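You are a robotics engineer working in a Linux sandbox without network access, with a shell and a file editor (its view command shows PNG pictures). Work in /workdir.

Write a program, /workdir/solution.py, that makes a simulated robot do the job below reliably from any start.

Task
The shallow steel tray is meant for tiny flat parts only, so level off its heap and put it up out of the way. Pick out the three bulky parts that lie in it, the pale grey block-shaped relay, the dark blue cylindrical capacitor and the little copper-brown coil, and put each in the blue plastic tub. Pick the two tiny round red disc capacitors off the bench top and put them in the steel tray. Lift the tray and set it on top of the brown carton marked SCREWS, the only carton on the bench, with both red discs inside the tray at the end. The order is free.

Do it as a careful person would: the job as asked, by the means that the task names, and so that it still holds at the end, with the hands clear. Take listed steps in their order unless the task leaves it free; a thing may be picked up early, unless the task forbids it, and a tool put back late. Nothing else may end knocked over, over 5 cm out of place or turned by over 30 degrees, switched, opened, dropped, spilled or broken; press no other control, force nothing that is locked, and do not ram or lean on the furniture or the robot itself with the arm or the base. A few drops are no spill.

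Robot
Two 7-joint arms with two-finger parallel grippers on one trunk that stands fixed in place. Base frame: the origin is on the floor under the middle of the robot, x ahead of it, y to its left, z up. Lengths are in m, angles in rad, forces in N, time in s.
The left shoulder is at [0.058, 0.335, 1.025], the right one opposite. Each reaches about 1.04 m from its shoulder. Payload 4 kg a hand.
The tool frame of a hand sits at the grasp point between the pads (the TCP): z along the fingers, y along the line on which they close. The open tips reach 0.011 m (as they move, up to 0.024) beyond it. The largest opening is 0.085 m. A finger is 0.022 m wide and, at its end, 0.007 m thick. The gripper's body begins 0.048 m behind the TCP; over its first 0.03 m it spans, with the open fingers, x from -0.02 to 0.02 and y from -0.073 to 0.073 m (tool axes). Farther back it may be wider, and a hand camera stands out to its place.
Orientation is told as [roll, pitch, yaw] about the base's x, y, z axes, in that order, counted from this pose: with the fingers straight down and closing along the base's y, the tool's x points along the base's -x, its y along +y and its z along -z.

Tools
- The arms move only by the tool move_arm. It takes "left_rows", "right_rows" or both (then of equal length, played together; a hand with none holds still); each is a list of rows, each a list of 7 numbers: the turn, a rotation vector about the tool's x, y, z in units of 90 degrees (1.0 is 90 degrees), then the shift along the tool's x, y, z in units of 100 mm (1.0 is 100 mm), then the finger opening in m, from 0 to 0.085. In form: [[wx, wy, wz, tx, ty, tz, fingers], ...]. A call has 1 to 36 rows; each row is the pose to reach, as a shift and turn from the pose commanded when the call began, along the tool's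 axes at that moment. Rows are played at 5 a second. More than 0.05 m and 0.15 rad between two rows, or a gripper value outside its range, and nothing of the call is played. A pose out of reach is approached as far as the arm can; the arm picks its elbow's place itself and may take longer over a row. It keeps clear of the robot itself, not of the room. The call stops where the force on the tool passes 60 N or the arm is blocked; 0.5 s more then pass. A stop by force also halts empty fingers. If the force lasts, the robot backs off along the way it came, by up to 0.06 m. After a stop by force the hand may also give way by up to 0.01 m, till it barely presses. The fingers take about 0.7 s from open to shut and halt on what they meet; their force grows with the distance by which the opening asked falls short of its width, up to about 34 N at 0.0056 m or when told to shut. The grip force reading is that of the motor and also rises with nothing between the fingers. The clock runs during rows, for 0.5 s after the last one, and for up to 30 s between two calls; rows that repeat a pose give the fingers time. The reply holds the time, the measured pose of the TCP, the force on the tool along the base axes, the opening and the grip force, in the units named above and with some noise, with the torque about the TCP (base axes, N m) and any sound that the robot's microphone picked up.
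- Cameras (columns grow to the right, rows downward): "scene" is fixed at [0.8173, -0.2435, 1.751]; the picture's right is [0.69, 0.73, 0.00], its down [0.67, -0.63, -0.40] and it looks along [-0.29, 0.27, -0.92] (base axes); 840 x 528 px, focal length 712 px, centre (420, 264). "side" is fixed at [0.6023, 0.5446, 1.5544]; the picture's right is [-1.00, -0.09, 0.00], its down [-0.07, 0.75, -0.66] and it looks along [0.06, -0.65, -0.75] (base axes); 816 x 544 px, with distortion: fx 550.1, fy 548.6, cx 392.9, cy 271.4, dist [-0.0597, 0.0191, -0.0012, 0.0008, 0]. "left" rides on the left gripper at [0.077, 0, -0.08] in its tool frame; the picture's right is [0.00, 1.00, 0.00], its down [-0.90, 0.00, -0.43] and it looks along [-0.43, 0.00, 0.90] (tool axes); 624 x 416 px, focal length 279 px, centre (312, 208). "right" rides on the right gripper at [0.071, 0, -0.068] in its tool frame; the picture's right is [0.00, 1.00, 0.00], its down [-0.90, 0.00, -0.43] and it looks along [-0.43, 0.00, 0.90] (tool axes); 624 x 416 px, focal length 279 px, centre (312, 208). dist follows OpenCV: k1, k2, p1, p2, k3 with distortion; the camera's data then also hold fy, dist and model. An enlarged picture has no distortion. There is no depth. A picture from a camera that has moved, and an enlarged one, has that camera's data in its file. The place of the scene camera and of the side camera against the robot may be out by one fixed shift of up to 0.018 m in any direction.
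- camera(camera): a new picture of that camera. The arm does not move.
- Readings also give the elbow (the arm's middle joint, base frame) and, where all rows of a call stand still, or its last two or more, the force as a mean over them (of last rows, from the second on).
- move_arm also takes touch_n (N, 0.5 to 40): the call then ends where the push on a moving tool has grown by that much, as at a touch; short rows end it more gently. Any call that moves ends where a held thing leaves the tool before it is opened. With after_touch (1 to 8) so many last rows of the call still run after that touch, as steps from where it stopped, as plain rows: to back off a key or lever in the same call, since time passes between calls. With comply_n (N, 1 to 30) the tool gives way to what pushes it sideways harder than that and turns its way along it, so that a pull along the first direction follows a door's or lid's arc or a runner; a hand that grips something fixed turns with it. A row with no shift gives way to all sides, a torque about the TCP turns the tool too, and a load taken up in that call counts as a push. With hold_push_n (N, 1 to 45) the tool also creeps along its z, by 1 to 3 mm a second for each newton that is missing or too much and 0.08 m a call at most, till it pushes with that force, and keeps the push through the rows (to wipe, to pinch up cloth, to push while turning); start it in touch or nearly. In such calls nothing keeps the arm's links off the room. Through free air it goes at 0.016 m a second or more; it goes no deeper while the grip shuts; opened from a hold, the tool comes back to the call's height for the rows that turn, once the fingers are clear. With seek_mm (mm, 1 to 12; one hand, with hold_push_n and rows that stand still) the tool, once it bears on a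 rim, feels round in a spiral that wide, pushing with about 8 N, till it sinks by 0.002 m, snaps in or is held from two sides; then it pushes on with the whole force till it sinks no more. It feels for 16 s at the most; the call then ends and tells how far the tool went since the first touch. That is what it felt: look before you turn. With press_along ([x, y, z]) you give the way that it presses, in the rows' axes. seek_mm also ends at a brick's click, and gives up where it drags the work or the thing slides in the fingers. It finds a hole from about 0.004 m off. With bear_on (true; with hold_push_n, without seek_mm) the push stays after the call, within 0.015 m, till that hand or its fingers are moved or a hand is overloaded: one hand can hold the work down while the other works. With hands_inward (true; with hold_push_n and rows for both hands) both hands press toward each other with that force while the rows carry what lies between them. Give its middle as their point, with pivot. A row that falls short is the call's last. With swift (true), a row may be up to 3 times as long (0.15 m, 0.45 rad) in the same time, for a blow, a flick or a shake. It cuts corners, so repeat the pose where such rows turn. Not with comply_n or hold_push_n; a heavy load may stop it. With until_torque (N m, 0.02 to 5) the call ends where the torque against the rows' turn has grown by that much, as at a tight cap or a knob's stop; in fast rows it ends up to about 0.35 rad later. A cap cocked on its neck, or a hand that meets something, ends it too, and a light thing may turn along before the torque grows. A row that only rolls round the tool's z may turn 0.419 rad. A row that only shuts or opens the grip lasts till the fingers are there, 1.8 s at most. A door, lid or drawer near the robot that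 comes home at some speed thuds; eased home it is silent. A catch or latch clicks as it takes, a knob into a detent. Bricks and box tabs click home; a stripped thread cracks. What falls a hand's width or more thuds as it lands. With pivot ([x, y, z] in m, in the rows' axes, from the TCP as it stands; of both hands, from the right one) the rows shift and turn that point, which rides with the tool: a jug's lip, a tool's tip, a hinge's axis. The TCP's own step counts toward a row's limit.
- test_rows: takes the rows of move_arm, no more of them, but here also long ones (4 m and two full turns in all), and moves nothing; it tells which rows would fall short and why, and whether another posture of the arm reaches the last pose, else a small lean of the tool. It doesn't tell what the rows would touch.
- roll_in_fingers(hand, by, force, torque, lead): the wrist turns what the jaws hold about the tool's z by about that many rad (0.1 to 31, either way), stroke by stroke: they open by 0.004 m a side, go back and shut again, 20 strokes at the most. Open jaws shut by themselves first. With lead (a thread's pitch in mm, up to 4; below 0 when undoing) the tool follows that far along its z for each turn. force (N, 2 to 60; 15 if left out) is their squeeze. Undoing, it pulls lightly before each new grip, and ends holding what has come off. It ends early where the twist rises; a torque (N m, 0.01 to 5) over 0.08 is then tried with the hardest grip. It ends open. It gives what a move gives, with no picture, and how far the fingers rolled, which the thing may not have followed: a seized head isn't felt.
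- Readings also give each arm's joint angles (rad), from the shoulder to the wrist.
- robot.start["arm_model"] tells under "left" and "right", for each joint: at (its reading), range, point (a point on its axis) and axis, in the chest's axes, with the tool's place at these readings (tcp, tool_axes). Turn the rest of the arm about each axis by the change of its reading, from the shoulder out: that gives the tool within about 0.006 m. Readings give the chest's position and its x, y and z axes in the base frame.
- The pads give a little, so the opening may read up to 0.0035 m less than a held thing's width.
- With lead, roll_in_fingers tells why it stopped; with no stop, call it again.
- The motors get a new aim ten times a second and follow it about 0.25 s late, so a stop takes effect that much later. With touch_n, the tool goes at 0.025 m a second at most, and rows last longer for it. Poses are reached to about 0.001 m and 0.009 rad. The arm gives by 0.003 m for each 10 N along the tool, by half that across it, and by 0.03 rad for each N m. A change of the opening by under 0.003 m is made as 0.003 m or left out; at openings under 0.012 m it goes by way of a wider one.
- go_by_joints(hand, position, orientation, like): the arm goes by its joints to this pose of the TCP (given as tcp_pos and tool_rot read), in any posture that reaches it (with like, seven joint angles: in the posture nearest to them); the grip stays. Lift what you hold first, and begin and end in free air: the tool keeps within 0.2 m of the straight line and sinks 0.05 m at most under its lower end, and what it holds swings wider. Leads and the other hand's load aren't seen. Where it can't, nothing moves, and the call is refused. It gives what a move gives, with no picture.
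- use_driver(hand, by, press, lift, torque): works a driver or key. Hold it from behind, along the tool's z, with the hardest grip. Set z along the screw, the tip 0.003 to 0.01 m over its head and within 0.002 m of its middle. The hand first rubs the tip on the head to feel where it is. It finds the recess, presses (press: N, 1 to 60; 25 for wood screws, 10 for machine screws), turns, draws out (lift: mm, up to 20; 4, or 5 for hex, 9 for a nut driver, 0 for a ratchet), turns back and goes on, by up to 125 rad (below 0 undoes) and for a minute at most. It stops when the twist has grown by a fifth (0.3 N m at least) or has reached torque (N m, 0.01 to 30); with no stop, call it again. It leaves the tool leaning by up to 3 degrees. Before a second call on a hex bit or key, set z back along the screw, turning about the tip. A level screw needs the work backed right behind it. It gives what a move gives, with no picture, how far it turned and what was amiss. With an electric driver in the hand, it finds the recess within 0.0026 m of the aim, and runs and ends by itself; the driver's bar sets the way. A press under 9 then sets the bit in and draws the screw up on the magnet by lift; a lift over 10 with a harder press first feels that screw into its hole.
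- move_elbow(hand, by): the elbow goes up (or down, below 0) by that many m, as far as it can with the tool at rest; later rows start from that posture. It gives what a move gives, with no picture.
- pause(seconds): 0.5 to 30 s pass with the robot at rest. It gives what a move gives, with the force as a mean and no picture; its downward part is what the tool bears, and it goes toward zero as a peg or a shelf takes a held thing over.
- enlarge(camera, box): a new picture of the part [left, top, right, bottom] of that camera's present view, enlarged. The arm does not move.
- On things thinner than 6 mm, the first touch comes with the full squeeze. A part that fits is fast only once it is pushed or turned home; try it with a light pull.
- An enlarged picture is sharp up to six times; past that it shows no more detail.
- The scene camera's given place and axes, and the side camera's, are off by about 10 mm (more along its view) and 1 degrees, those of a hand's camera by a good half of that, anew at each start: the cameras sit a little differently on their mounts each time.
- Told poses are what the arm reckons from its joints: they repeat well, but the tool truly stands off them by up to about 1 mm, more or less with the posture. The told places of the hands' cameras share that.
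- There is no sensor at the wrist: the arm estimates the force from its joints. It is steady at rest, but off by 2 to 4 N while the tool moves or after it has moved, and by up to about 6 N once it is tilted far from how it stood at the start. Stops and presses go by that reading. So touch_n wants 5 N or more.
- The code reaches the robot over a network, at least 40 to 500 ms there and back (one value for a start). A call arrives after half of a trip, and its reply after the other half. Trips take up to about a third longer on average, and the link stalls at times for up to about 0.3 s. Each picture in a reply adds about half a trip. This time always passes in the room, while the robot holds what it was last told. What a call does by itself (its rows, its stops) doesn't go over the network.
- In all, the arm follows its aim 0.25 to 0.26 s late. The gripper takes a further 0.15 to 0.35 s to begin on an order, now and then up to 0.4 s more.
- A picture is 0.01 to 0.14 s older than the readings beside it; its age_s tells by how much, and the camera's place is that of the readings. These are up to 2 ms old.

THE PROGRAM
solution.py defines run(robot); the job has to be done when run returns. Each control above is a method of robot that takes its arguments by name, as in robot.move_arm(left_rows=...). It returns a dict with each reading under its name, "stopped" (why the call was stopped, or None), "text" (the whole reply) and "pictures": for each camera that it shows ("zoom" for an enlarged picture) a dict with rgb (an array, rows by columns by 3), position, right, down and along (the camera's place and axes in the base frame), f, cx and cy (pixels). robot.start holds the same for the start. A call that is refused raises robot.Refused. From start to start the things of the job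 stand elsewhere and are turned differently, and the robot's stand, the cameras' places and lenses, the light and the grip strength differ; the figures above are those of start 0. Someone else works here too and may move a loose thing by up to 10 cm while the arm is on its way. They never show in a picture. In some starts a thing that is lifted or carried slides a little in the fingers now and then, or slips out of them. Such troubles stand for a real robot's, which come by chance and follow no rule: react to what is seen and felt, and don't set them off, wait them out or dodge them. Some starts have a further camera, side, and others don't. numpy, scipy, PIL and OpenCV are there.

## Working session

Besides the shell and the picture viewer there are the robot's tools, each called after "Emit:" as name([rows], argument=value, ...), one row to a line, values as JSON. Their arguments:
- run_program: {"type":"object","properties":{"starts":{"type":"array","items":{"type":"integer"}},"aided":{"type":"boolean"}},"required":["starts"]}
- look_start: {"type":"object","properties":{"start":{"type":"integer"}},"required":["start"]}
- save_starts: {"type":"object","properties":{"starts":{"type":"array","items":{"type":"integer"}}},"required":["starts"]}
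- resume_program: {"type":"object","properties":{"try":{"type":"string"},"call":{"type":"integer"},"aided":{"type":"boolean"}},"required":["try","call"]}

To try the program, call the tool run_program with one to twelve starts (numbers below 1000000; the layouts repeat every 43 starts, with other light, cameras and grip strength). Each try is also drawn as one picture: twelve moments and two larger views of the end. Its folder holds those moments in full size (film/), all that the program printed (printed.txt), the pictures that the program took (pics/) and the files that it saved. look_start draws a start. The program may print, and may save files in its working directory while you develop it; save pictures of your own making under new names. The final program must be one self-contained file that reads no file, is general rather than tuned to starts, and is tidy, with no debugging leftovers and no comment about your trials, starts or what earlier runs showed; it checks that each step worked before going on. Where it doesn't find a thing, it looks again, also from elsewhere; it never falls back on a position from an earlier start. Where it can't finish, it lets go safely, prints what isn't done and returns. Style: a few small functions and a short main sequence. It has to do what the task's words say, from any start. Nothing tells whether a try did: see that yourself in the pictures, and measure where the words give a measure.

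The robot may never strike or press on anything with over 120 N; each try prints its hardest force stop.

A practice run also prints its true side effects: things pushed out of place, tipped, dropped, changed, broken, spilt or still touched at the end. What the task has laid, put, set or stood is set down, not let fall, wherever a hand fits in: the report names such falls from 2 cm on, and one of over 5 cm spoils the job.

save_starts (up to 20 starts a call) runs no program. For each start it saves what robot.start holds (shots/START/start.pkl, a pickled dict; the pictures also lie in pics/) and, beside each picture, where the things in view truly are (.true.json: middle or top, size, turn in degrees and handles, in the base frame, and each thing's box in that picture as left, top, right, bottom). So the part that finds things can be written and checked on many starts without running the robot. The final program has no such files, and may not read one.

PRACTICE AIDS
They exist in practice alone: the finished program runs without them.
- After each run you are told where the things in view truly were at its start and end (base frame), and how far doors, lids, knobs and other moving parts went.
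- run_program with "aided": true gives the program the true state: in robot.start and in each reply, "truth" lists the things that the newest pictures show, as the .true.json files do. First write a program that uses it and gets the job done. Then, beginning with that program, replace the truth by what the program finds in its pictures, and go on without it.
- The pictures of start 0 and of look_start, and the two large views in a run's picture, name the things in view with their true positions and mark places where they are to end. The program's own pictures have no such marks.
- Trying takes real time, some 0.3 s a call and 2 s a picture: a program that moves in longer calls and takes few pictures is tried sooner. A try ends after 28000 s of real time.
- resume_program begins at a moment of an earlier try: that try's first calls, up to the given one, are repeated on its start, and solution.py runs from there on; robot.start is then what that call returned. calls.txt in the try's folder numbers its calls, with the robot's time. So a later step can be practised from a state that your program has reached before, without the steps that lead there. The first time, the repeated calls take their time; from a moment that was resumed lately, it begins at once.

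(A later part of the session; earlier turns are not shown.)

```bash
cd /workdir && cat src/e_job.py src/z_dev.py
```

```text
# ---------------------------------------------------------------- the job

PARTS = (RELAY, COIL, CAPACITOR)
MAY_HOLD = {TUB: PARTS, TRAY: (*PARTS, DISC, DISC), CARTON: (TRAY,)}


class Scene:
    """What is known about the bench, and the ways of looking at it with the arm in use."""

    def __init__(self, robot):
        self.left, self.right = Arm(robot, "left"), Arm(robot, "right")
        self.arm = self.left
        self.known = {}         # the latest sight of each kind of thing
        self.contents = {container: [] for container in MAY_HOLD}
        self.first_survey, self.last_survey = {}, {}
        self.followed_up = []   # the matches in the last survey that have had a close look

    def fixtures(self, but=None):
        return [thing for shape, thing in self.known.items() if shape.bulky and shape is not but]

    def grounded(self, thing):
        """The thing, standing on whatever is under it."""
        under = [box.floor[2] for box in self.fixtures(thing.shape) if box.covers(thing.foot)
                 and (not thing.shape.bulky or thing.shape in MAY_HOLD[box.shape])]
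        return replace(thing, foot=np.r_[thing.foot[:2], max(under, default=self.arm.bench)])

    def use(self, arm):
        """Change to this arm, and calibrate its camera if it is new to the job."""
        if arm is not self.arm:
            self.arm.park()
            self.arm = arm
        if not arm.calibration:
            self.first_survey[arm] = self.last_survey[arm] = arm.calibrate()
        return arm.calibration is not None

    def candidates(self, shape, allowed):
        """Where to look for a thing: where it last was, then by the last survey, then by a new one."""
        arm = self.arm
        if shape in self.known:
            yield self.known[shape]
        for fresh in (False, True):
            areas = [(np.array([0.75, 0.15 * arm.sign, arm.bench]), 0.42)]
            if fresh:
                self.last_survey[arm], self.followed_up = arm.survey(), []
                areas += [(box.floor, 0.12) for box in self.fixtures() if shape is not CARTON
                          and box.shape is CARTON]
            for centre, radius in areas:
                found = matches(self.last_survey[arm], shape, centre, radius, allowed,
                                self.followed_up, sure=0.6)
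                yield from itertools.islice(found, 7 if shape is DISC else 3 if fresh else 1)

    def is_genuine(self, thing, views):
        """False for look-alikes: red things that aren't discs, and parts never seen in the tray."""
        if thing.shape is DISC:
            return is_round(views, thing)
        if thing.shape.bulky or any(box.covers(thing.foot) for box in self.fixtures(CARTON)):
            return True
        return not locate(self.first_survey[self.arm], thing.shape, thing.foot, 0.005, sure=0.6)

    def find(self, shape, allowed=anywhere):
        """The thing as seen from close above, and those views; (None, None) if it is nowhere."""
        for guess in self.candidates(shape, allowed):
            point = self.grounded(guess).foot
            views = self.arm.overlook(point, shape.zoom)
            found = matches(views, shape, point, min(0.2 / shape.zoom - 0.03, 0.13), allowed, [])
            for thing in itertools.islice(found, 3):
                if self.is_genuine(thing, views):
                    yaw = lead_heading(views, thing) if shape is DISC else thing.yaw
                    self.known[shape] = self.grounded(replace(thing, yaw=yaw))
                    return self.known[shape], views
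        return None, None

    def look_into(self, container, views):
        """Note what lies in or on the container."""
        box, found = self.known[container], []
        for shape in MAY_HOLD[container]:
            free = outside(found, 0.003)
            thing = locate(views, shape, box.floor, 0.08, lambda p: box.takes(shape, p) & free(p),
                           sure=0.78 if container is TUB else 1)
            found += [thing] if thing else []
        self.contents[container] = found

    def count(self, shape, container):
        """How many things of the shape a new look shows in the container."""
        if container is CARTON and not self.arm.load:   # a tray on top would hide too much of it
            views = self.arm.overlook(self.known[CARTON].foot, CARTON.zoom)
        elif not (views := self.find(container)[1]):
            return 0
        self.look_into(container, views)
        return sum(thing.shape is shape for thing in self.contents[container])


def confirm(arm, thing):
    """One more look from where the hand is: the thing as it lies now, or None if it has moved."""
    shape = thing.shape
    views = [arm.look(thing.foot, shape.zoom)]
    if shape.bulky:
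        here = best_fit(views, shape, thing.foot, 0.005, 0.002, [thing.yaw])
        rival = best_fit(views, shape, thing.foot, 0.11, 0.002, thing.yaw + np.linspace(-.6, .6, 9))
        return thing if here.score > max(0.25, rival.score - 0.25) else None
    seen = locate(views, shape, thing.foot, 0.02, sure=0.8)
    if seen and np.linalg.norm(seen.foot - thing.foot) < 0.004:
        if shape is DISC or abs(wrap(seen.yaw - thing.yaw, np.pi)) < 0.2:
            return replace(thing, foot=seen.foot)
    return None


def plan_among_neighbours(scene, thing, views, failed):
    """A pose and a grip for the thing that keep clear of all that the views show."""
    arm, least_lean = scene.arm, 0.0
    tray = scene.known[TRAY]
    if thing.shape is TRAY:
        far = np.linalg.norm((scene.known[CARTON].foot - arm.shoulder)[:2])
        least_lean = np.arcsin(np.clip((far - 0.68) / WRIST, 0, 0.6))
    elif tray.covers(thing.foot, 0.1) and (tray := locate(views, TRAY, tray.foot, 0.11)):
        scene.known[TRAY] = tray
        scene.look_into(TRAY, views)
    thing = scene.grounded(thing)
    others = scene.fixtures(thing.shape)
    others += [part for part in scene.contents[TRAY]
               if thing.shape is TRAY or not part.covers(thing.foot)]
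    terrain = Terrain(thing.foot + thing.shape.wall * UP, others, views, thing)
    return plan_pick(arm, terrain, thing, failed, least_lean)


def pick(scene, thing, views, failed):
    """Try once to take the thing; returns whether it is held."""
    arm = scene.arm
    pose, grip = plan_among_neighbours(scene, thing, views, failed)
    if pose is None:
        return False
    failed.append(pose)
    arm.travel(backed(pose, HOVER), opening=grip.width + grip.slack)
    if seen := confirm(arm, thing):
        arm.take(scene.grounded(seen), grip, shifted(pose, seen.foot - thing.foot))
    return arm.load is not None


def set_down(scene, box, failed, trusted):
    """Try once to set the load down; it is let go only on the container's floor."""
    arm, shape, contents = scene.arm, scene.arm.load.thing.shape, scene.contents[box.shape]
    terrain = Terrain(box.floor, scene.fixtures(shape) + contents)
    pose = plan_put(arm, terrain, box, free_spots(box, contents), failed)
    if pose is None:
        return
    way = np.linspace(arm.pose[:3, 3], pose[:3, 3], 20)
    past_carton = scene.known[CARTON].covers(way, 0.07).any()
    arm.travel(backed(pose, HOVER), HIGH if past_carton else LOW)
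    if arm.load and (trusted or confirm(arm, box)):
        above = arm.touch_down(pose, 9 if shape is TRAY else 5)
        if not -0.005 < above < 0.012 * (1 + len(failed)):
            failed.append(pose)
        elif arm.load and (trusted or confirm(arm, box)):
            arm.let_go(arm.load.release)


def put(scene, container):
    """Set the load down in the container, looking for that again if it seems to have moved."""
    arm, load, failed, trusted = scene.arm, scene.arm.load, [], False
    for _ in range(4):
        box = scene.known[container]
        if arm.load:
            set_down(scene, box, failed, trusted)
        if arm.load:
            scene.count(load.thing.shape, container)
            trusted = np.linalg.norm(scene.known[container].foot - box.foot) < 0.01
    arm.put_back()
    scene.known[load.thing.shape] = replace(load.thing, foot=arm.left_at)


def deliver(scene, shape, container, wanted=1):
    """Bring things of the shape to the container till that many are seen in it."""
    failed, misses, there = [], 0, 0
    for _ in range(ATTEMPTS * wanted):
        thing, views = scene.find(shape, lambda points: ~scene.known[container].takes(shape, points))
        if thing:
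            if not pick(scene, thing, views, failed):
                continue
            put(scene, container)
            failed.clear()
        before, there = there, scene.count(shape, container)
        misses += thing is None
        if there >= wanted or misses == 2:
            break
        if there > before:
            scene.known.pop(shape, None)
    return there >= wanted


def work(scene, todo):
    """Do the steps, striking each off the list once it is seen to be done."""
    if not (scene.use(scene.right) and all(scene.find(shape)[0] for shape in (CARTON, TUB, TRAY))):
        return
    for shape in PARTS:
        scene.known[shape] = Thing(shape, scene.known[TRAY].floor)
        if deliver(scene, shape, TUB):
            todo.remove(f"{shape.name} in the tub")
    if scene.use(scene.left):
        deliver(scene, DISC, TRAY, 2)
    scene.use(scene.right)
    if deliver(scene, TRAY, CARTON):
        todo.remove("tray on the carton")
    if scene.count(DISC, TRAY) == 2 or deliver(scene, DISC, TRAY, 2):
        todo.remove("both discs in the tray")


def run(robot):
    warnings.simplefilter("ignore", RuntimeWarning)     # unseen points are NaN on purpose
    scene = Scene(robot)
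    todo = [f"{shape.name} in the tub" for shape in PARTS]
    todo += ["both discs in the tray", "tray on the carton"]
    try:
        work(scene, todo)
    except robot.Refused as reason:
        print("The robot refused a call:", reason)
    scene.arm.put_back()
    scene.arm.park()
    print("Not done: " + ", ".join(todo) if todo else "All done.")


# ======== development hooks
import pickle, time, traceback
_LOG={'views':[],'locate':[]}; _f=open('dev.txt','w'); _S={}
def _p(*a):
    print(*a,file=_f,flush=True)
NAMES={TRAY:'parts tray',TUB:'blue parts tub',CARTON:'spares box',RELAY:'relay',COIL:'choke coil',CAPACITOR:'capacitor',DISC:'disc capacitor'}
def _true(T,shape):
    o=[]
    for t in T:
        if t['name']==NAMES[shape] and (shape is not DISC or t['size'][0]>.0165):
            a=np.radians(t['yaw']); k={COIL:.004,CAPACITOR:.004,DISC:-.004}.get(shape,0)
            o.append((np.array(t['centre'])+k*np.array([np.cos(a),np.sin(a),0]),a+(np.pi/2 if shape in(CARTON,RELAY) else 0)))
    return o
def _err(f,T):
    s='%s %.2f @(%.3f %.3f %.3f %.0f)'%(f.shape.name,f.score,*f.foot,np.degrees(f.yaw)); o=_true(T,f.shape)
    if o:
        c,a=min(o,key=lambda o:np.linalg.norm(o[0][:2]-f.foot[:2]))
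        s+=' err(%.1f %.1f %.0f)'%(*(f.foot-c)[:2]*1000,np.degrees(wrap(f.yaw-a,np.pi)))
    return s
class _R:
    def __init__(s,r): s.r=r; s.start=r.start; s.Refused=r.Refused; s.n=0; s.t=0; s.truth=[]
    def __getattr__(s,k):
        def f(**kw):
            o=getattr(s.r,k)(**kw); s.n+=1; s.t=o.get('time_s',s.t); s.truth=o.get('truth',[])
            if k=='move_arm':
                x=[l[:110] for l in o['text'].split('\n') if not l.startswith(('left_','right_','chest','time_s','left joints','right joints')) and 'changed by as much' not in l and l.strip()]
                if x: _p('      !!',s.n,x)
            return o
        return f
_look=Arm.look
def _look2(self,*a,**k):
    v=_look(self,*a,**k); v.id=len(_LOG['views']); v.truth=_S['r'].truth; v.side=self.side
    _LOG['views'].append(dict(png=cv2.imencode('.png',v.rgb)[1],focal=v.focal,centre=v.centre,head=v.head,told=v.told,hidden=v.hidden,truth=v.truth,side=v.side,call=_S['r'].n)); return v
Arm.look=_look2
_locate=locate
def locate(views,shape,centre,radius,allowed=anywhere,sure=1.0):
    f=_locate(views,shape,centre,radius,allowed,-9); ok=f.score>sure*shape.least_score
    _LOG['locate'].append(([v.id for v in views],shape.name,centre,radius,sure,f.foot,f.yaw,f.score))
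    _p('    v%d+%d r%.2f'%(views[0].id,len(views),radius),'  ' if ok else 'no',_err(f,[t for v in views for t in v.truth])); return f if ok else None
def _wrap(owner,name,fmt):
    g=getattr(owner,name) if owner else globals()[name]
    def f(*a,**k):
        t=time.process_time(); o=g(*a,**k); _p('[%d %.0fs]'%(_S['r'].n,_S['r'].t),name,fmt(o,*a,**k),'cpu %.1f'%(time.process_time()-t)); return o
    setattr(owner,name,f) if owner else globals().__setitem__(name,f)
def _ps(p):
    if p is None: return 'None'
    h,l,r=Rotation.from_matrix(p[:3,:3]*(1,-1,-1)).as_euler('ZYX',degrees=True); return '(%.3f %.3f %.3f) h%.0f l%.0f r%.0f'%(*p[:3,3],h,-l,r)
_wrap(None,'fit_mount',lambda o,*a:o and (np.round(o[0]*1000,1).tolist(),len(o[1]),round(float(o[1][0,2]),4)))
_ch=cheapest
def cheapest(*a):
    o=_ch(*a); _S['c']=o[0]; _S['m']=min(_S.get('m',99),o[0]); return o
_wrap(None,'plan_pick',lambda o,*a:'%s cost %.2f %s w%.4f+%.4f spot %s'%(a[2].shape.name,_S.pop('m'),_ps(o[0]),o[1].width,o[1].slack,o[1].spot))
_wrap(None,'plan_put',lambda o,*a:'cost %.2f %s'%(_S.pop('m'),_ps(o)))
_wrap(None,'is_round',lambda o,*a:o or 'no')
_wrap(None,'lead_heading',lambda o,v,d:_err(replace(d,yaw=o),[t for w in v for t in w.truth]))
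_wrap(Arm,'touch_down',lambda o,s,*a:'%.1f mm F%s'%(o*1000,s.reading[s.side+'_force']))
_wrap(Arm,'set_fingers',lambda o,s,w:'%.4f -> %.4f f%.0f'%(w,s.width,s.reading[s.side+'_grip_force']))
_wrap(None,'pick',lambda o,s,t,*a:t.shape.name+(' HELD %.4f'%s.arm.width if o else ' FAILED'))
_bf=best_fit
def best_fit(*a):
    o=_bf(*a); _S['bf']=_S.get('bf',[])[-1:]+[o.score]; return o
_wrap(None,'confirm',lambda o,arm,t:'%s %s %.2f %.2f'%(t.shape.name,'MOVED' if o is None else np.round((o.foot-t.foot)[:2]*1000,1),*_S['bf']))
_wrap(Arm,'survey',lambda o,*a:'')
_wrap(Scene,'count',lambda o,s,sh,c:'%s in %s: %d'%(sh.name,c.name,o))
_wrap(None,'deliver',lambda o,s,sh,*a:'%s %s ========'%(sh.name,o))
_fl=Arm.forget_load
def _fl2(s):
    if s.load and not s.holds(s.load.grip): _p('      !! LOST',s.load.thing.shape.name,_S['r'].n,_ps(s.pose),s.width)
    _fl(s)
Arm.forget_load=_fl2
_ji=Scene.__init__
def _ji2(s,r): _ji(s,r); _S['job']=s
Scene.__init__=_ji2
_run=run
def run(robot):
    _S['r']=_R(robot); t=time.time()
    try: _run(_S['r'])
    except Exception: _p(traceback.format_exc()); print(traceback.format_exc())
    j=_S['job']; _LOG['cal']={a.side:(a.calibration,getattr(a,'bench',None)) for a in(j.left,j.right)}
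    _p('real',round(time.time()-t),'pics',len(_LOG['views'])); pickle.dump(_LOG,open('log.pkl','wb'))
```

```bash
cd /workdir && cat fid.py fid2.py fid3.py lg.py dl.sh sm.sh build.sh; ls runs | tail -40
```

```text
from lg import *
import os
ims=[]
for d in sorted(glob.glob('runs/018_*')+glob.glob('runs/021_*')):
    r=os.path.basename(d)
    if not os.path.exists(d+'/log.pkl'): continue
    L=Log(r)
    ids=[i[0] for i,name,c,rad,*_ in L.d['locate'] if name=='disc' and len(i)==1 and L.d['views'][i[0]]['side']=='left'][:1]
    for i in ids:
        v=L[i]; a,b=v.hidden[0],v.hidden[1]
        # tool frame from the pad points
        P=v.hidden[1]; n=len(P); 
        loc=fingers(.016)[1]; 
        A=np.linalg.lstsq(np.c_[loc,np.ones(n)],P,rcond=None)[0]; R=A[:3].T
        mid=(v.hidden[0].mean(0)+v.hidden[1].mean(0))/2; half=np.linalg.norm(v.hidden[0].mean(0)-v.hidden[1].mean(0))/2-.0035
        tipmid=mid+R[:,2]*.002
        y,z=np.meshgrid(np.arange(-.022,.022,.0001),np.arange(.008,-.010,-.0001))
        G=tipmid+.011*R[:,0]+y[...,None]*R[:,1]+z[...,None]*R[:,2]
        im=cv2.remap(v.rgb[...,::-1].copy(),v.pixels(G).astype(np.float32),None,cv2.INTER_LINEAR)
        for s in(-1,1):
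            x0,x1=[int(220+s*q/.0001) for q in(half,half+.007)]
            for x in(x0,x1): cv2.drawMarker(im,(x,80),(0,255,0),cv2.MARKER_CROSS,14,1)
        cv2.putText(im,r[4:],(170,15),0,.5,(0,255,255),1); ims.append(im)
mont(ims,'/tmp/m.png',4,440)
from lg import *
import os
def surveys():
    for d in sorted(glob.glob('runs/018_*')+glob.glob('runs/021_*')+glob.glob('runs/013_*')):
        r=os.path.basename(d)
        if not os.path.exists(d+'/log.pkl'): continue
        L=Log(r)
        for side in('left','right'):
            ids=[i for i,v in enumerate(L.d['views']) if v['side']==side][:6]
            yield r,side,L,L[ids]
def tool(v):
    P=v.hidden[1]; loc=fingers(WIDE)[1]; A=np.linalg.lstsq(np.c_[loc,np.ones(len(P))],P,rcond=None)[0]; R=A[:3].T
    a,b=v.hidden[0].mean(0),v.hidden[1].mean(0); w=np.linalg.norm(a-b)-.007
    return frame((a+b)/2-R[:,2]*(tip(w)-.002),Rotation.from_matrix(R)),w
if __name__=='__main__':
  ims=[]
  for r,side,L,vs in list(surveys())[12:24]:
    T,w=tool(vs[0]); print(r,side,[round(tool(v)[1]*1000,2) for v in vs],vs[0].focal)
    g=np.median([np.linalg.norm(np.gradient(blur(tones(v.rgb),.7),axis=(0,1)),axis=(0,3)) for v in vs],0).astype(np.float32)
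    row=[]
    for im in (vs[2].rgb[...,::-1].copy(),np.uint8(np.dstack([g*1200]*3).clip(0,255))):
      for s in(-1,1):
        y,z=np.meshgrid(s*(w/2+.0035)+np.arange(-.011,.011,.0001),tip(w)+np.arange(.005,-.015,-.0001))
        o=cv2.remap(im,vs[0].pixels(apply(T,np.stack([.011+0*y,y,z],-1))).astype(np.float32),None,cv2.INTER_LINEAR)
        for x in(75,145): cv2.drawMarker(o,(x,50),(0,255,0),cv2.MARKER_CROSS,14,1)
        row.append(o)
    ims.append(np.hstack(row))
  mont(ims,'/tmp/m.png',2,880)
from fid2 import *
def fingerfit(vs):
    S=np.stack(np.meshgrid(np.arange(-.002,.002,.0001),np.arange(-.007,.002,.0001),indexing='ij'),-1); out=[]
    for s in(-1,1):
        sc=[]
        for v in vs:
            T,w=tool(v); t=blur(tones(v.rgb),.7*v.focal/279); gy,gx=[np.linalg.norm(g,axis=-1).astype(np.float32) for g in np.gradient(t,axis=(0,1))]
            def samp(g,y,z):
                P=np.stack(np.broadcast_arrays(.011,S[...,0,None]+s*y,S[...,1,None]+z),-1).reshape(-1,max(np.size(y),np.size(z)),3)
                return cv2.remap(g,v.pixels(apply(T,P)).astype(np.float32),None,cv2.INTER_LINEAR).mean(1).reshape(S.shape[:2])
            zz=tip(w)-np.linspace(.001,.006,8)
            sc.append(samp(gy,w/2+np.linspace(.0005,.006,8),tip(w))+samp(gx,w/2+.0018,zz)+samp(gx,w/2+.0067,zz))
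        m=np.median(sc,0); out.append(S.reshape(-1,2)[m.argmax()]*1000)
    return np.array(out)
if __name__=='__main__':
  for r,side,L,vs in surveys():
    if r[:3]=='013': continue
    V=L.d['views']; o=fingerfit(vs); s='%-12s %-5s whole y %4.1f %4.1f z %4.1f %4.1f'%(r,side,*o.T.ravel())
    z=[i for i,v in enumerate(V) if v['side']==side and v['focal']>300]
    Z=L[z[:16]]
    for name,grp in(('wide',[v for v in Z if tool(v)[1]>.08 and v.focal<600][:3]),('narrow',[v for v in Z if tool(v)[1]<.04][:1]),('narrow2',[v for v in Z if tool(v)[1]<.04][1:2])):
        if grp: o=fingerfit(grp); s+=' | %s y %4.1f %4.1f z %4.1f %4.1f'%(name,*o.T.ravel())
    print(s)
import pickle,time,warnings,sys,glob
warnings.simplefilter('ignore')
exec(''.join(open(f).read() for f in sorted(glob.glob('/workdir/src/[a-e]_*.py'))))
_d=open('/workdir/src/z_dev.py').read(); exec(_d[_d.index('NAMES='):_d.index('class _R')])
from mont import mont
np.set_printoptions(precision=3,suppress=True,linewidth=200)
SH={s.name:s for s in NAMES}
class Log:
    def __init__(s,run):
        s.d=pickle.load(open(f'/workdir/runs/{run}/log.pkl','rb')); s.n=len(s.d['views'])
    def __getitem__(s,i):
        if not isinstance(i,int): return [s[k] for k in (range(*i.indices(s.n)) if isinstance(i,slice) else i)]
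        r=s.d['views'][i]; v=View.__new__(View); v.__dict__.update(r); v.rgb=cv2.imdecode(r['png'],1); v.camera=v.told; v.id=i
        c=s.d['cal'][v.side][0]; return v.develop(*c) if c else v
def pic(v):
    im=np.ascontiguousarray(np.uint8(v.rgb*(1-.3*np.isnan(v.tone)))[...,::-1]); cv2.putText(im,str(v.id),(5,25),0,.8,(0,255,255),2); return im
if __name__=='__main__':
    L=Log(sys.argv[1]); ids=[int(x) for x in sys.argv[2:]]; mont([pic(L[i]) for i in ids],'/tmp/m.png',3 if len(ids)<7 else 4,624 if len(ids)<7 else 470)
#!/bin/bash
# disc log of a run
awk '/deliver capacitor/{f=1} f' /workdir/runs/$1/dev.txt | grep -E 'lead_heading|plan_pick disc|touch_down|set_fingers 0.00[0-9]|set_fingers 0.0120|LOST|pick disc|confirm disc|!! [0-9]+ ..(left|right)' | sed -E 's/ cpu .*//; s/^\[([0-9]+) [0-9]+s\]/\1/; s/lead_heading disc //; s/[0-9]+ plan_pick disc cost/|/; s/[0-9]+ touch_down/| T/; s/[0-9]+ set_fingers/|/; s/[0-9]+ confirm disc (.*) [0-9.]+ [0-9.]+/| \1/; s/[0-9]+ pick disc/|/; s/ +!! LOST disc [0-9]+ .*\) .* /| LOST /; s/ r-?0 / /; s/ mm F\[.*, .*, (.*)\]/ F\1/; s/0\.0/./g; s/ 0\.76[0-9]//; s/ 0\.759//; s/spot \((.*), 0\)/s\1/' | awk '/@/{printf "\n"} {printf "%s ",$0} END{print ""}' | cut -c1-230
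#!/bin/bash
# summary of runs: ./sm.sh 013 014 ...
for r in "$@"; do for d in /workdir/runs/${r}_*; do echo "== $(basename $d) $(tail -1 $d/dev.txt) $(tail -1 $d/printed.txt)"; grep -E 'FAILED|MOVED|!!|False|Traceback|Error|None' $d/dev.txt | cut -c1-140; done; done
#!/bin/bash
cd /workdir; if [ "$1" = final ]; then cat src/[a-e]_*.py > solution.py; else cat src/[a-e]_*.py src/z_dev.py > solution.py; fi; python3 -m py_compile solution.py && wc -l solution.py
010_start30
010_start33
010_start5
010_start8
011_start0
012_start0
013_start1
013_start11
013_start12
013_start20
013_start3
013_start30
014_start3
015_start3
016_start20
017_start3
018_start10
018_start15
018_start20
018_start26
018_start27
018_start3
018_start30
018_start36
019_start3
020_start3
020_start46
020_start89
021_start45
021_start47
021_start48
021_start49
021_start59
021_start63
021_start66
021_start72
021_start74
021_start80
021_start82
021_start84
```

```bash
cd /workdir && for s in 47 66; do echo == $s; ./dl.sh 021_start$s; done
```

```text
== 47

140 1.32 @(0.673 0.361 264) err(-0.7 0.3 4) | 4.50 (0.673 0.359 0.787) h-96 l17 w.090+.065 s0 | [ 0.8 -1. ] | T 0.7 F-0.1 | .060 -> .109 f0 | FAILED 
158 1.32 @(0.674 0.360 268) err(-0.6 0.8 3) | 4.50 (0.674 0.362 0.787) h88 l18 w.090+.065 s0 | [ 0.5 -1. ] | T -0.4 F-1.5 | .060 -> .045 f0 | FAILED 
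176 1.33 @(0.682 0.363 268) err(-0.6 0.8 0) | 1.37 (0.681 0.359 0.787) h-7 l25 w.165+.075 s.04 | [0.2 0.2] | T -0.8 F-0.6 | .120 -> .163 f14 | LOST .122 | FAILED 
195 1.32 @(0.681 0.363 272) err(. -. 2) | 3.96 (0.681 0.359 0.787) h-3 l22 w.165+.045 s.04 | [0.2 0.2] | T -0.9 F0.4 | .120 -> .163 f17 | LOST .112 | FAILED 
214 1.33 @(0.681 0.360 272) err(0.3 0.5 1) | 2.66 (0.685 0.357 0.787) h2 l12 w.165+.045 s.04 | [ 0.2 -0.2] | T -0.6 F0.6 | .120 -> .122 f0 | FAILED 
232 1.30 @(0.681 0.366 70) err(-0.4 0.5 0) | 2.14 (0.680 0.370 0.787) h-15 l30 w.165+.075 s.04 | [-0.2  0.8] | T -1.0 F-0.5 | .120 -> .160 f15 | LOST .115 | FAILED 
251 1.30 @(0.681 0.366 72) err(-0.4 0.3 1) | 2.76 (0.681 0.371 0.787) h-13 l28 w.165+.075 s.04 | [0.  0.2] | T -1.2 F0.1 | .120 -> .163 f15 | LOST .115 | FAILED 
270 1.30 @(0.681 0.365 70) err(-0.1 0.2 1) | 3.95 (0.680 0.370 0.787) h-15 l28 w.165+.045 s.04 | [0.  0.5] | T -0.8 F1.6 | .120 -> .125 f0 | FAILED 
288 1.31 @(0.682 0.375 276) err(-0.4 0.8 1) | 3.77 (0.686 0.371 0.787) h1 l15 w.165+.075 s.04 | [0.5 0. ] | T -0.8 F. | .120 -> .160 f14 | LOST .122 | FAILED 
307 1.32 @(0.684 0.378 282) err(0.3 0.3 0) | 3.82 (0.682 0.374 0.787) h7 l30 w.165+.075 s.04 | [-0.2  0.5] | T -0.5 F1.1 | .120 -> .163 f15 | LOST .115 | FAILED 
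326 1.34 @(0.683 0.376 282) err(-0.1 -0.1 -1) | 4.56 (0.683 0.374 0.787) h-78 l20 w.090+.065 s0 | [ 0.5 -0.8] | T 0.4 F1.3 | .060 -> .077 f4 | LOST .061 | FAILED 
345 1.33 @(0.683 0.375 282) err(-0.2 0.8 0) | 4.59 (0.682 0.379 0.787) h102 l12 w.090+.065 s0 | [ 0.8 -1. ] | T -0.1 F-0.1 | .060 -> .090 f12 | HELD .090 | T 1.9 F0.2 
376 1.34 @(0.823 0.257 350) err(-0.1 0.2 2) | .0 (0.825 0.257 0.787) h-10 l17 w.090+.065 s0 | [ 0.2 -0.2] | T -0.6 F0.9 | .060 -> .093 f13 | LOST .051 | FAILED 
395 1.35 @(0.824 0.257 358) err(-0.3 -0.2 1) | 0.55 (0.828 0.257 0.787) h3 l12 w.090+.065 s0 | [ 0.5 -0.5] | T -0.7 F0.9 | .060 -> .093 f14 | HELD .090 | LOST .051 | T 0.3 F-0.6 | .000 -> .029 f39 | T -0.7 F4.4 
== 66

141 1.32 @(0.828 0.182 72) err(0.1 -0.4 -2) | 1.99 (0.831 0.185 0.787) h-23 l18 w.165+.045 s.04 | [ 0.2 -0.3] | T 0.2 F0.7 | .120 -> .163 f21 | LOST .099 | FAILED 
160 1.30 @(0.829 0.186 74) err(0.4 -1.2 0) | 9.76 (0.832 0.189 0.788) h-21 l20 w.165+.045 s.04 | [-0.2 -0.3] | T 9.0 F1.1 | FAILED 
176 1.32 @(0.829 0.186 74) err(0.4 -1.2 0) | 11.90 (0.833 0.189 0.787) h-21 l15 w.165+.045 s.04 | [-0.2 -0.3] | T 9.1 F0.1 | FAILED 
192 1.32 @(0.829 0.186 72) err(0.1 -1.2 -2) | 14.65 (0.829 0.190 0.788) h-23 l27 w.165+.045 s.04 | [0.  0.3] | T 8.6 F0.1 | FAILED 
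208 1.31 @(0.829 0.186 74) err(0.4 -1.2 0) | 16.56 (0.832 0.189 0.788) h-21 l20 w.165+.045 s.04 | [-0.2 -0.3] | T 8.7 F0.6 | FAILED 
224 1.32 @(0.829 0.186 72) err(0.1 -1.2 -2) | 16.89 (0.828 0.191 0.787) h-23 l30 w.165+.045 s.04 | [0.  0.3] | T 8.7 F-0.5 | FAILED 
240 1.32 @(0.829 0.186 74) err(0.4 -1.2 0) | 17.49 (0.832 0.189 0.788) h-21 l20 w.165+.045 s.04 | [ 0.  -0.3] | T 9.0 F1.3 | FAILED 
256 1.32 @(0.829 0.186 74) err(0.1 -1.2 0) | 16.70 (0.828 0.190 0.788) h-21 l27 w.165+.045 s.04 | [0.2 0. ] | T 7.7 F. | FAILED 
272 1.31 @(0.829 0.186 74) err(0.4 -1.2 0) | 10.62 (0.828 0.191 0.787) h-16 l30 w.165+.045 s.04 | [-0.2  0.3] | T 3.4 F1.1 | .120 -> .120 f0 | FAILED 
290 1.32 @(0.831 0.185 66) err(0.2 -0.5 -2) | 0.88 (0.828 0.181 0.787) h51 l35 w.090+.065 s0 | [-0.2 -1.5] | T 1.0 F0.1 | .060 -> .060 f0 | FAILED 
308 1.32 @(0.839 0.187 34) err(0.2 -0.4 -2) | 1.69 (0.833 0.181 0.787) h-131 l-40 w.090+.065 s-.01 | [ 0.5 -1. ] | T 0.7 F0.9 | .060 -> .087 f28 | HELD .087 | T 0.7 F0.8 
340 1.34 @(0.867 0.323 102) err(0.6 -0.4 -1) | 5.10 (0.868 0.327 0.787) h12 l17 w.165+.075 s.04 | [ 0.  -0.2] | T 5.2 F-1.2 | .120 -> .124 f0 | FAILED 
358 1.34 @(0.867 0.322 102) err(0.2 -0.8 0) | 2.08 (0.863 0.326 0.787) h7 l30 w.165+.045 s.04 | [ 0.  -0.2] | T 0.4 F1.8 | .120 -> .163 f20 | LOST .103 | FAILED 
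377 1.34 @(0.865 0.320 84) err(0.4 -0.8 0) | 1.08 (0.868 0.324 0.787) h-11 l17 w.165+.075 s.04 | [ 0.5 -0.2] | T 0.3 F1.4 | .120 -> .103 f2 | FAILED | T . F4.8 | .000 -> .028 f35 | T -0.6 F5.3 
432 1.21 @(0.864 0.322 78) err(-1.3 -0.5 -5) | 99.00 None w.090+.065 s-.01 | FAILED 
438 1.20 @(0.864 0.323 78) err(-1.3 -0.3 -5) | 99.00 None w.090+.065 s-.01 | FAILED 
444 1.21 @(0.864 0.323 78) err(-1.3 -0.3 -5) | 99.00 None w.090+.065 s-.01 | FAILED 
450 1.21 @(0.864 0.322 78) err(-1.3 -0.5 -5) | 99.00 None w.090+.065 s-.01 | FAILED 
456 1.21 @(0.864 0.322 78) err(-1.3 -0.5 -5) | 99.00 None w.090+.065 s-.01 | FAILED 
462 1.20 @(0.864 0.322 78) err(-1.3 -0.5 -5) | 99.00 None w.090+.065 s-.01 | FAILED 
468 1.21 @(0.864 0.322 78) err(-1.5 -0.5 -5) | 99.00 None w.090+.065 s-.01 | FAILED 
474 1.21 @(0.864 0.323 78) err(-1.5 -0.3 -5) | 99.00 None w.090+.065 s-.01 | FAILED 
480 1.21 @(0.864 0.323 78) err(-1.3 -0.3 -5) | 99.00 None w.090+.065 s-.01 | FAILED 
486 1.20 @(0.864 0.322 78) err(-1.3 -0.5 -5) | 99.00 None w.090+.065 s-.01 | FAILED 
492 1.21 @(0.864 0.322 78) err(-1.3 -0.5 -5) | 99.00 None w.090+.065 s-.01 | FAILED 
498 1.20 @(0.864 0.322 78) err(-1.5 -0.5 -5) | 99.00 None w.090+.065 s-.01 | FAILED 
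504 1.20 @(0.864 0.323 78) err(-1.3 -0.3 -5) | 99.00 None w.090+.065 s-.01 | FAILED 
510 1.20 @(0.864 0.322 78) err(-1.3 -0.5 -5) | 99.00 None w.090+.065 s-.01 | FAILED 
```

```bash
cd /workdir && python3 fid3.py 2>&1 | cut -c1-170; python3 fid2.py > /dev/null
```

```text
018_start10  left  whole y  0.1 -0.3 z -2.5 -3.0 | narrow y  0.0 -0.3 z -3.6 -3.5 | narrow2 y -0.1 -0.3 z -3.5 -3.6
018_start10  right whole y  0.1 -0.2 z -3.6 -3.4 | wide y -0.3  0.0 z -3.1 -3.3 | narrow y  0.1 -0.1 z -4.2 -3.9 | narrow2 y  0.1 -0.2 z -4.3 -4.6
018_start15  left  whole y  0.6 -0.2 z -2.9 -3.7 | narrow y  1.1  0.6 z -3.8 -3.9 | narrow2 y  0.9  0.4 z -3.3 -3.4
018_start15  right whole y -0.3 -0.2 z -1.3 -1.4 | wide y -0.5 -0.3 z -1.3 -7.0 | narrow y -0.6 -0.8 z -7.0 -2.5 | narrow2 y -0.2 -0.8 z -2.7 -2.8
018_start20  left  whole y  0.8 -0.8 z -3.4 -3.1 | narrow y  1.0  0.4 z -4.4 -4.4 | narrow2 y  0.8  0.5 z -4.1 -4.1
018_start20  right whole y  0.0 -0.3 z -1.2 -1.3 | wide y -0.1 -0.4 z -1.2 -1.1 | narrow y  0.2 -0.4 z -2.3 -2.5 | narrow2 y -0.3 -0.7 z -2.5 -7.0
018_start26  left  whole y  0.2  0.1 z -3.4 -3.2 | narrow y  0.6 -0.1 z -4.4 -4.5 | narrow2 y  1.0  0.4 z -4.0 -4.2
018_start26  right whole y  0.0  0.0 z -2.8 -2.8 | wide y -0.1 -0.3 z -2.8 -3.0 | narrow y  0.3 -0.4 z -3.8 -3.6 | narrow2 y  0.4 -0.2 z -3.5 -3.4
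018_start27  left  whole y -0.4 -0.1 z -1.0 -0.8 | narrow y  0.2 -0.2 z -0.9 -0.8
018_start27  right whole y  0.7  0.2 z -3.0 -3.1 | wide y  1.0  0.5 z -2.9 -2.8 | narrow y  0.6  0.4 z -3.0 -3.4 | narrow2 y  0.9  0.4 z -4.2 -4.2
018_start3   left  whole y  0.0  0.7 z -2.0 -7.0 | narrow y -0.3 -0.1 z -1.6 -1.6
018_start3   right whole y  0.5 -0.5 z -1.4 -1.9 | wide y  0.4 -0.3 z -1.7 -1.7 | narrow y  0.4 -0.1 z -2.7 -2.9 | narrow2 y  0.1 -0.1 z -2.4 -7.0
018_start30  left  whole y  0.2 -0.2 z -1.4 -1.5 | narrow y  0.1 -0.1 z -2.8 -2.8 | narrow2 y  0.2 -0.5 z -3.2 -3.2
018_start30  right whole y -0.1 -0.6 z -2.8 -2.9 | wide y -0.3 -0.3 z -1.9 -1.9 | narrow y -0.1 -0.5 z -3.8 -4.0 | narrow2 y  0.0 -0.3 z -4.4 -4.3
018_start36  left  whole y -0.1  0.0 z -1.8 -1.6 | narrow y -0.2 -0.5 z -7.0 -7.0 | narrow2 y  0.0 -0.4 z -2.1 -7.0
018_start36  right whole y  0.3  0.1 z -1.6 -1.9 | wide y  0.3  0.0 z -1.6 -1.6 | narrow y  0.4  0.1 z -2.7 -3.0 | narrow2 y -0.1 -0.3 z -2.4 -7.0
021_start45  left  whole y  0.3  0.3 z -2.8 -2.8 | narrow y  0.2  0.0 z -4.0 -3.7 | narrow2 y  0.5  0.1 z -4.0 -4.1
021_start45  right whole y  0.6 -0.3 z -2.3 -3.2 | wide y  1.5 -0.1 z -2.7 -3.7 | narrow y  1.2  0.3 z -3.1 -3.6 | narrow2 y  1.1  0.3 z -3.2 -3.6
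021_start47  left  whole y  0.3 -0.3 z -2.4 -3.0 | narrow y -0.8 -1.0 z -2.8 -2.8 | narrow2 y  0.3 -0.2 z -4.4 -4.5
021_start47  right whole y  0.8 -0.3 z -2.5 -1.7 | wide y  0.2 -0.5 z -1.6 -2.0 | narrow y  0.4 -0.4 z -2.7 -3.0 | narrow2 y  0.4  0.0 z -2.3 -7.0
021_start49  left  whole y  0.3  0.6 z -1.9 -1.3 | narrow y  0.0 -0.1 z -2.1 -2.0 | narrow2 y  0.7  0.6 z -2.4 -2.4
021_start49  right whole y  0.3  0.0 z -2.8 -2.6 | wide y  0.4  0.0 z -2.6 -3.1 | narrow y  0.4  0.4 z -3.2 -3.0 | narrow2 y  0.1 -0.1 z -3.4 -3.4
021_start59  left  whole y  0.3 -0.1 z -2.0 -2.4 | narrow y  0.7  0.6 z -1.8 -1.9
021_start59  right whole y  0.0  0.2 z -2.5 -2.6 | wide y  0.0  0.2 z -2.6 -2.6 | narrow y  0.0  0.2 z -2.2 -2.1 | narrow2 y  0.3  0.1 z -3.1 -3.4
021_start63  left  whole y -0.3 -0.7 z -1.8 -2.2 | narrow y -0.6 -1.2 z -2.3 -2.4 | narrow2 y  0.1 -0.4 z -3.6 -3.6
021_start63  right whole y  0.0 -0.1 z -1.5 -1.9 | wide y -0.1  0.3 z -0.9 -1.3 | narrow y -0.4 -0.1 z -1.2 -1.4 | narrow2 y  0.6  0.7 z -1.6 -1.5
021_start66  left  whole y  0.3 -0.8 z -2.7 -2.8 | narrow y  0.5  0.0 z -3.5 -3.6 | narrow2 y  0.4 -0.1 z -4.3 -4.4
021_start66  right whole y  0.5 -0.2 z -2.6 -3.1 | wide y  0.4 -0.4 z -2.8 -2.7 | narrow y  0.5 -0.1 z -3.0 -3.4 | narrow2 y  0.5 -0.2 z -3.4 -7.0
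021_start72  left  whole y  0.9 -0.4 z -7.0 -3.8 | narrow y  0.0 -0.6 z -4.4 -4.3 | narrow2 y  0.6 -0.2 z -5.0 -5.0
021_start72  right whole y  0.5 -0.9 z -0.8 -1.3 | wide y  0.1 -0.8 z -0.6 -0.9 | narrow y -0.2 -0.5 z -7.0 -1.9 | narrow2 y  0.3  0.0 z -1.7 -1.2
021_start74  left  whole y -0.1 -0.6 z -2.0 -7.0 | narrow y -0.3 -0.5 z -2.3 -7.0 | narrow2 y  0.1 -0.5 z -3.0 -3.0
021_start74  right whole y  0.5 -0.6 z -1.0 -1.2 | wide y  0.5 -0.6 z -0.9 -1.6 | narrow y  0.3 -0.6 z -2.3 -2.4 | narrow2 y  0.5  0.0 z -2.1 -7.0
021_start80  left  whole y  0.3  0.0 z -4.0 -3.6 | narrow y  0.1 -0.2 z -3.4 -3.5 | narrow2 y  0.2  0.0 z -3.6 -3.6
021_start80  right whole y  0.4  0.2 z -3.0 -7.0 | wide y  0.5 -0.1 z -2.7 -3.0 | narrow y  0.6  0.3 z -3.6 -3.6 | narrow2 y  0.4  0.0 z -3.8 -3.8
021_start82  left  whole y  0.2 -0.1 z -1.7 -1.6 | narrow y  0.6  0.1 z -2.3 -2.2 | narrow2 y -0.2 -0.4 z -7.0 -1.1
021_start82  right whole y  0.4  0.0 z -2.6 -2.3 | wide y  0.4  0.1 z -2.5 -1.9 | narrow y  0.0 -0.5 z -3.7 -3.6 | narrow2 y  0.2 -0.2 z -3.0 -3.4
021_start84  left  whole y -1.0  0.0 z -1.2 -1.4 | narrow y -0.2  0.0 z -1.0 -0.9 | narrow2 y -0.2 -0.2 z -0.8 -7.0
021_start84  right whole y  0.6 -0.3 z -1.9 -1.2 | wide y  0.4 -0.1 z -0.8 -1.5 | narrow y  0.6  0.0 z -1.9 -1.8 | narrow2 y  0.2 -0.1 z -2.2 -2.5
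```

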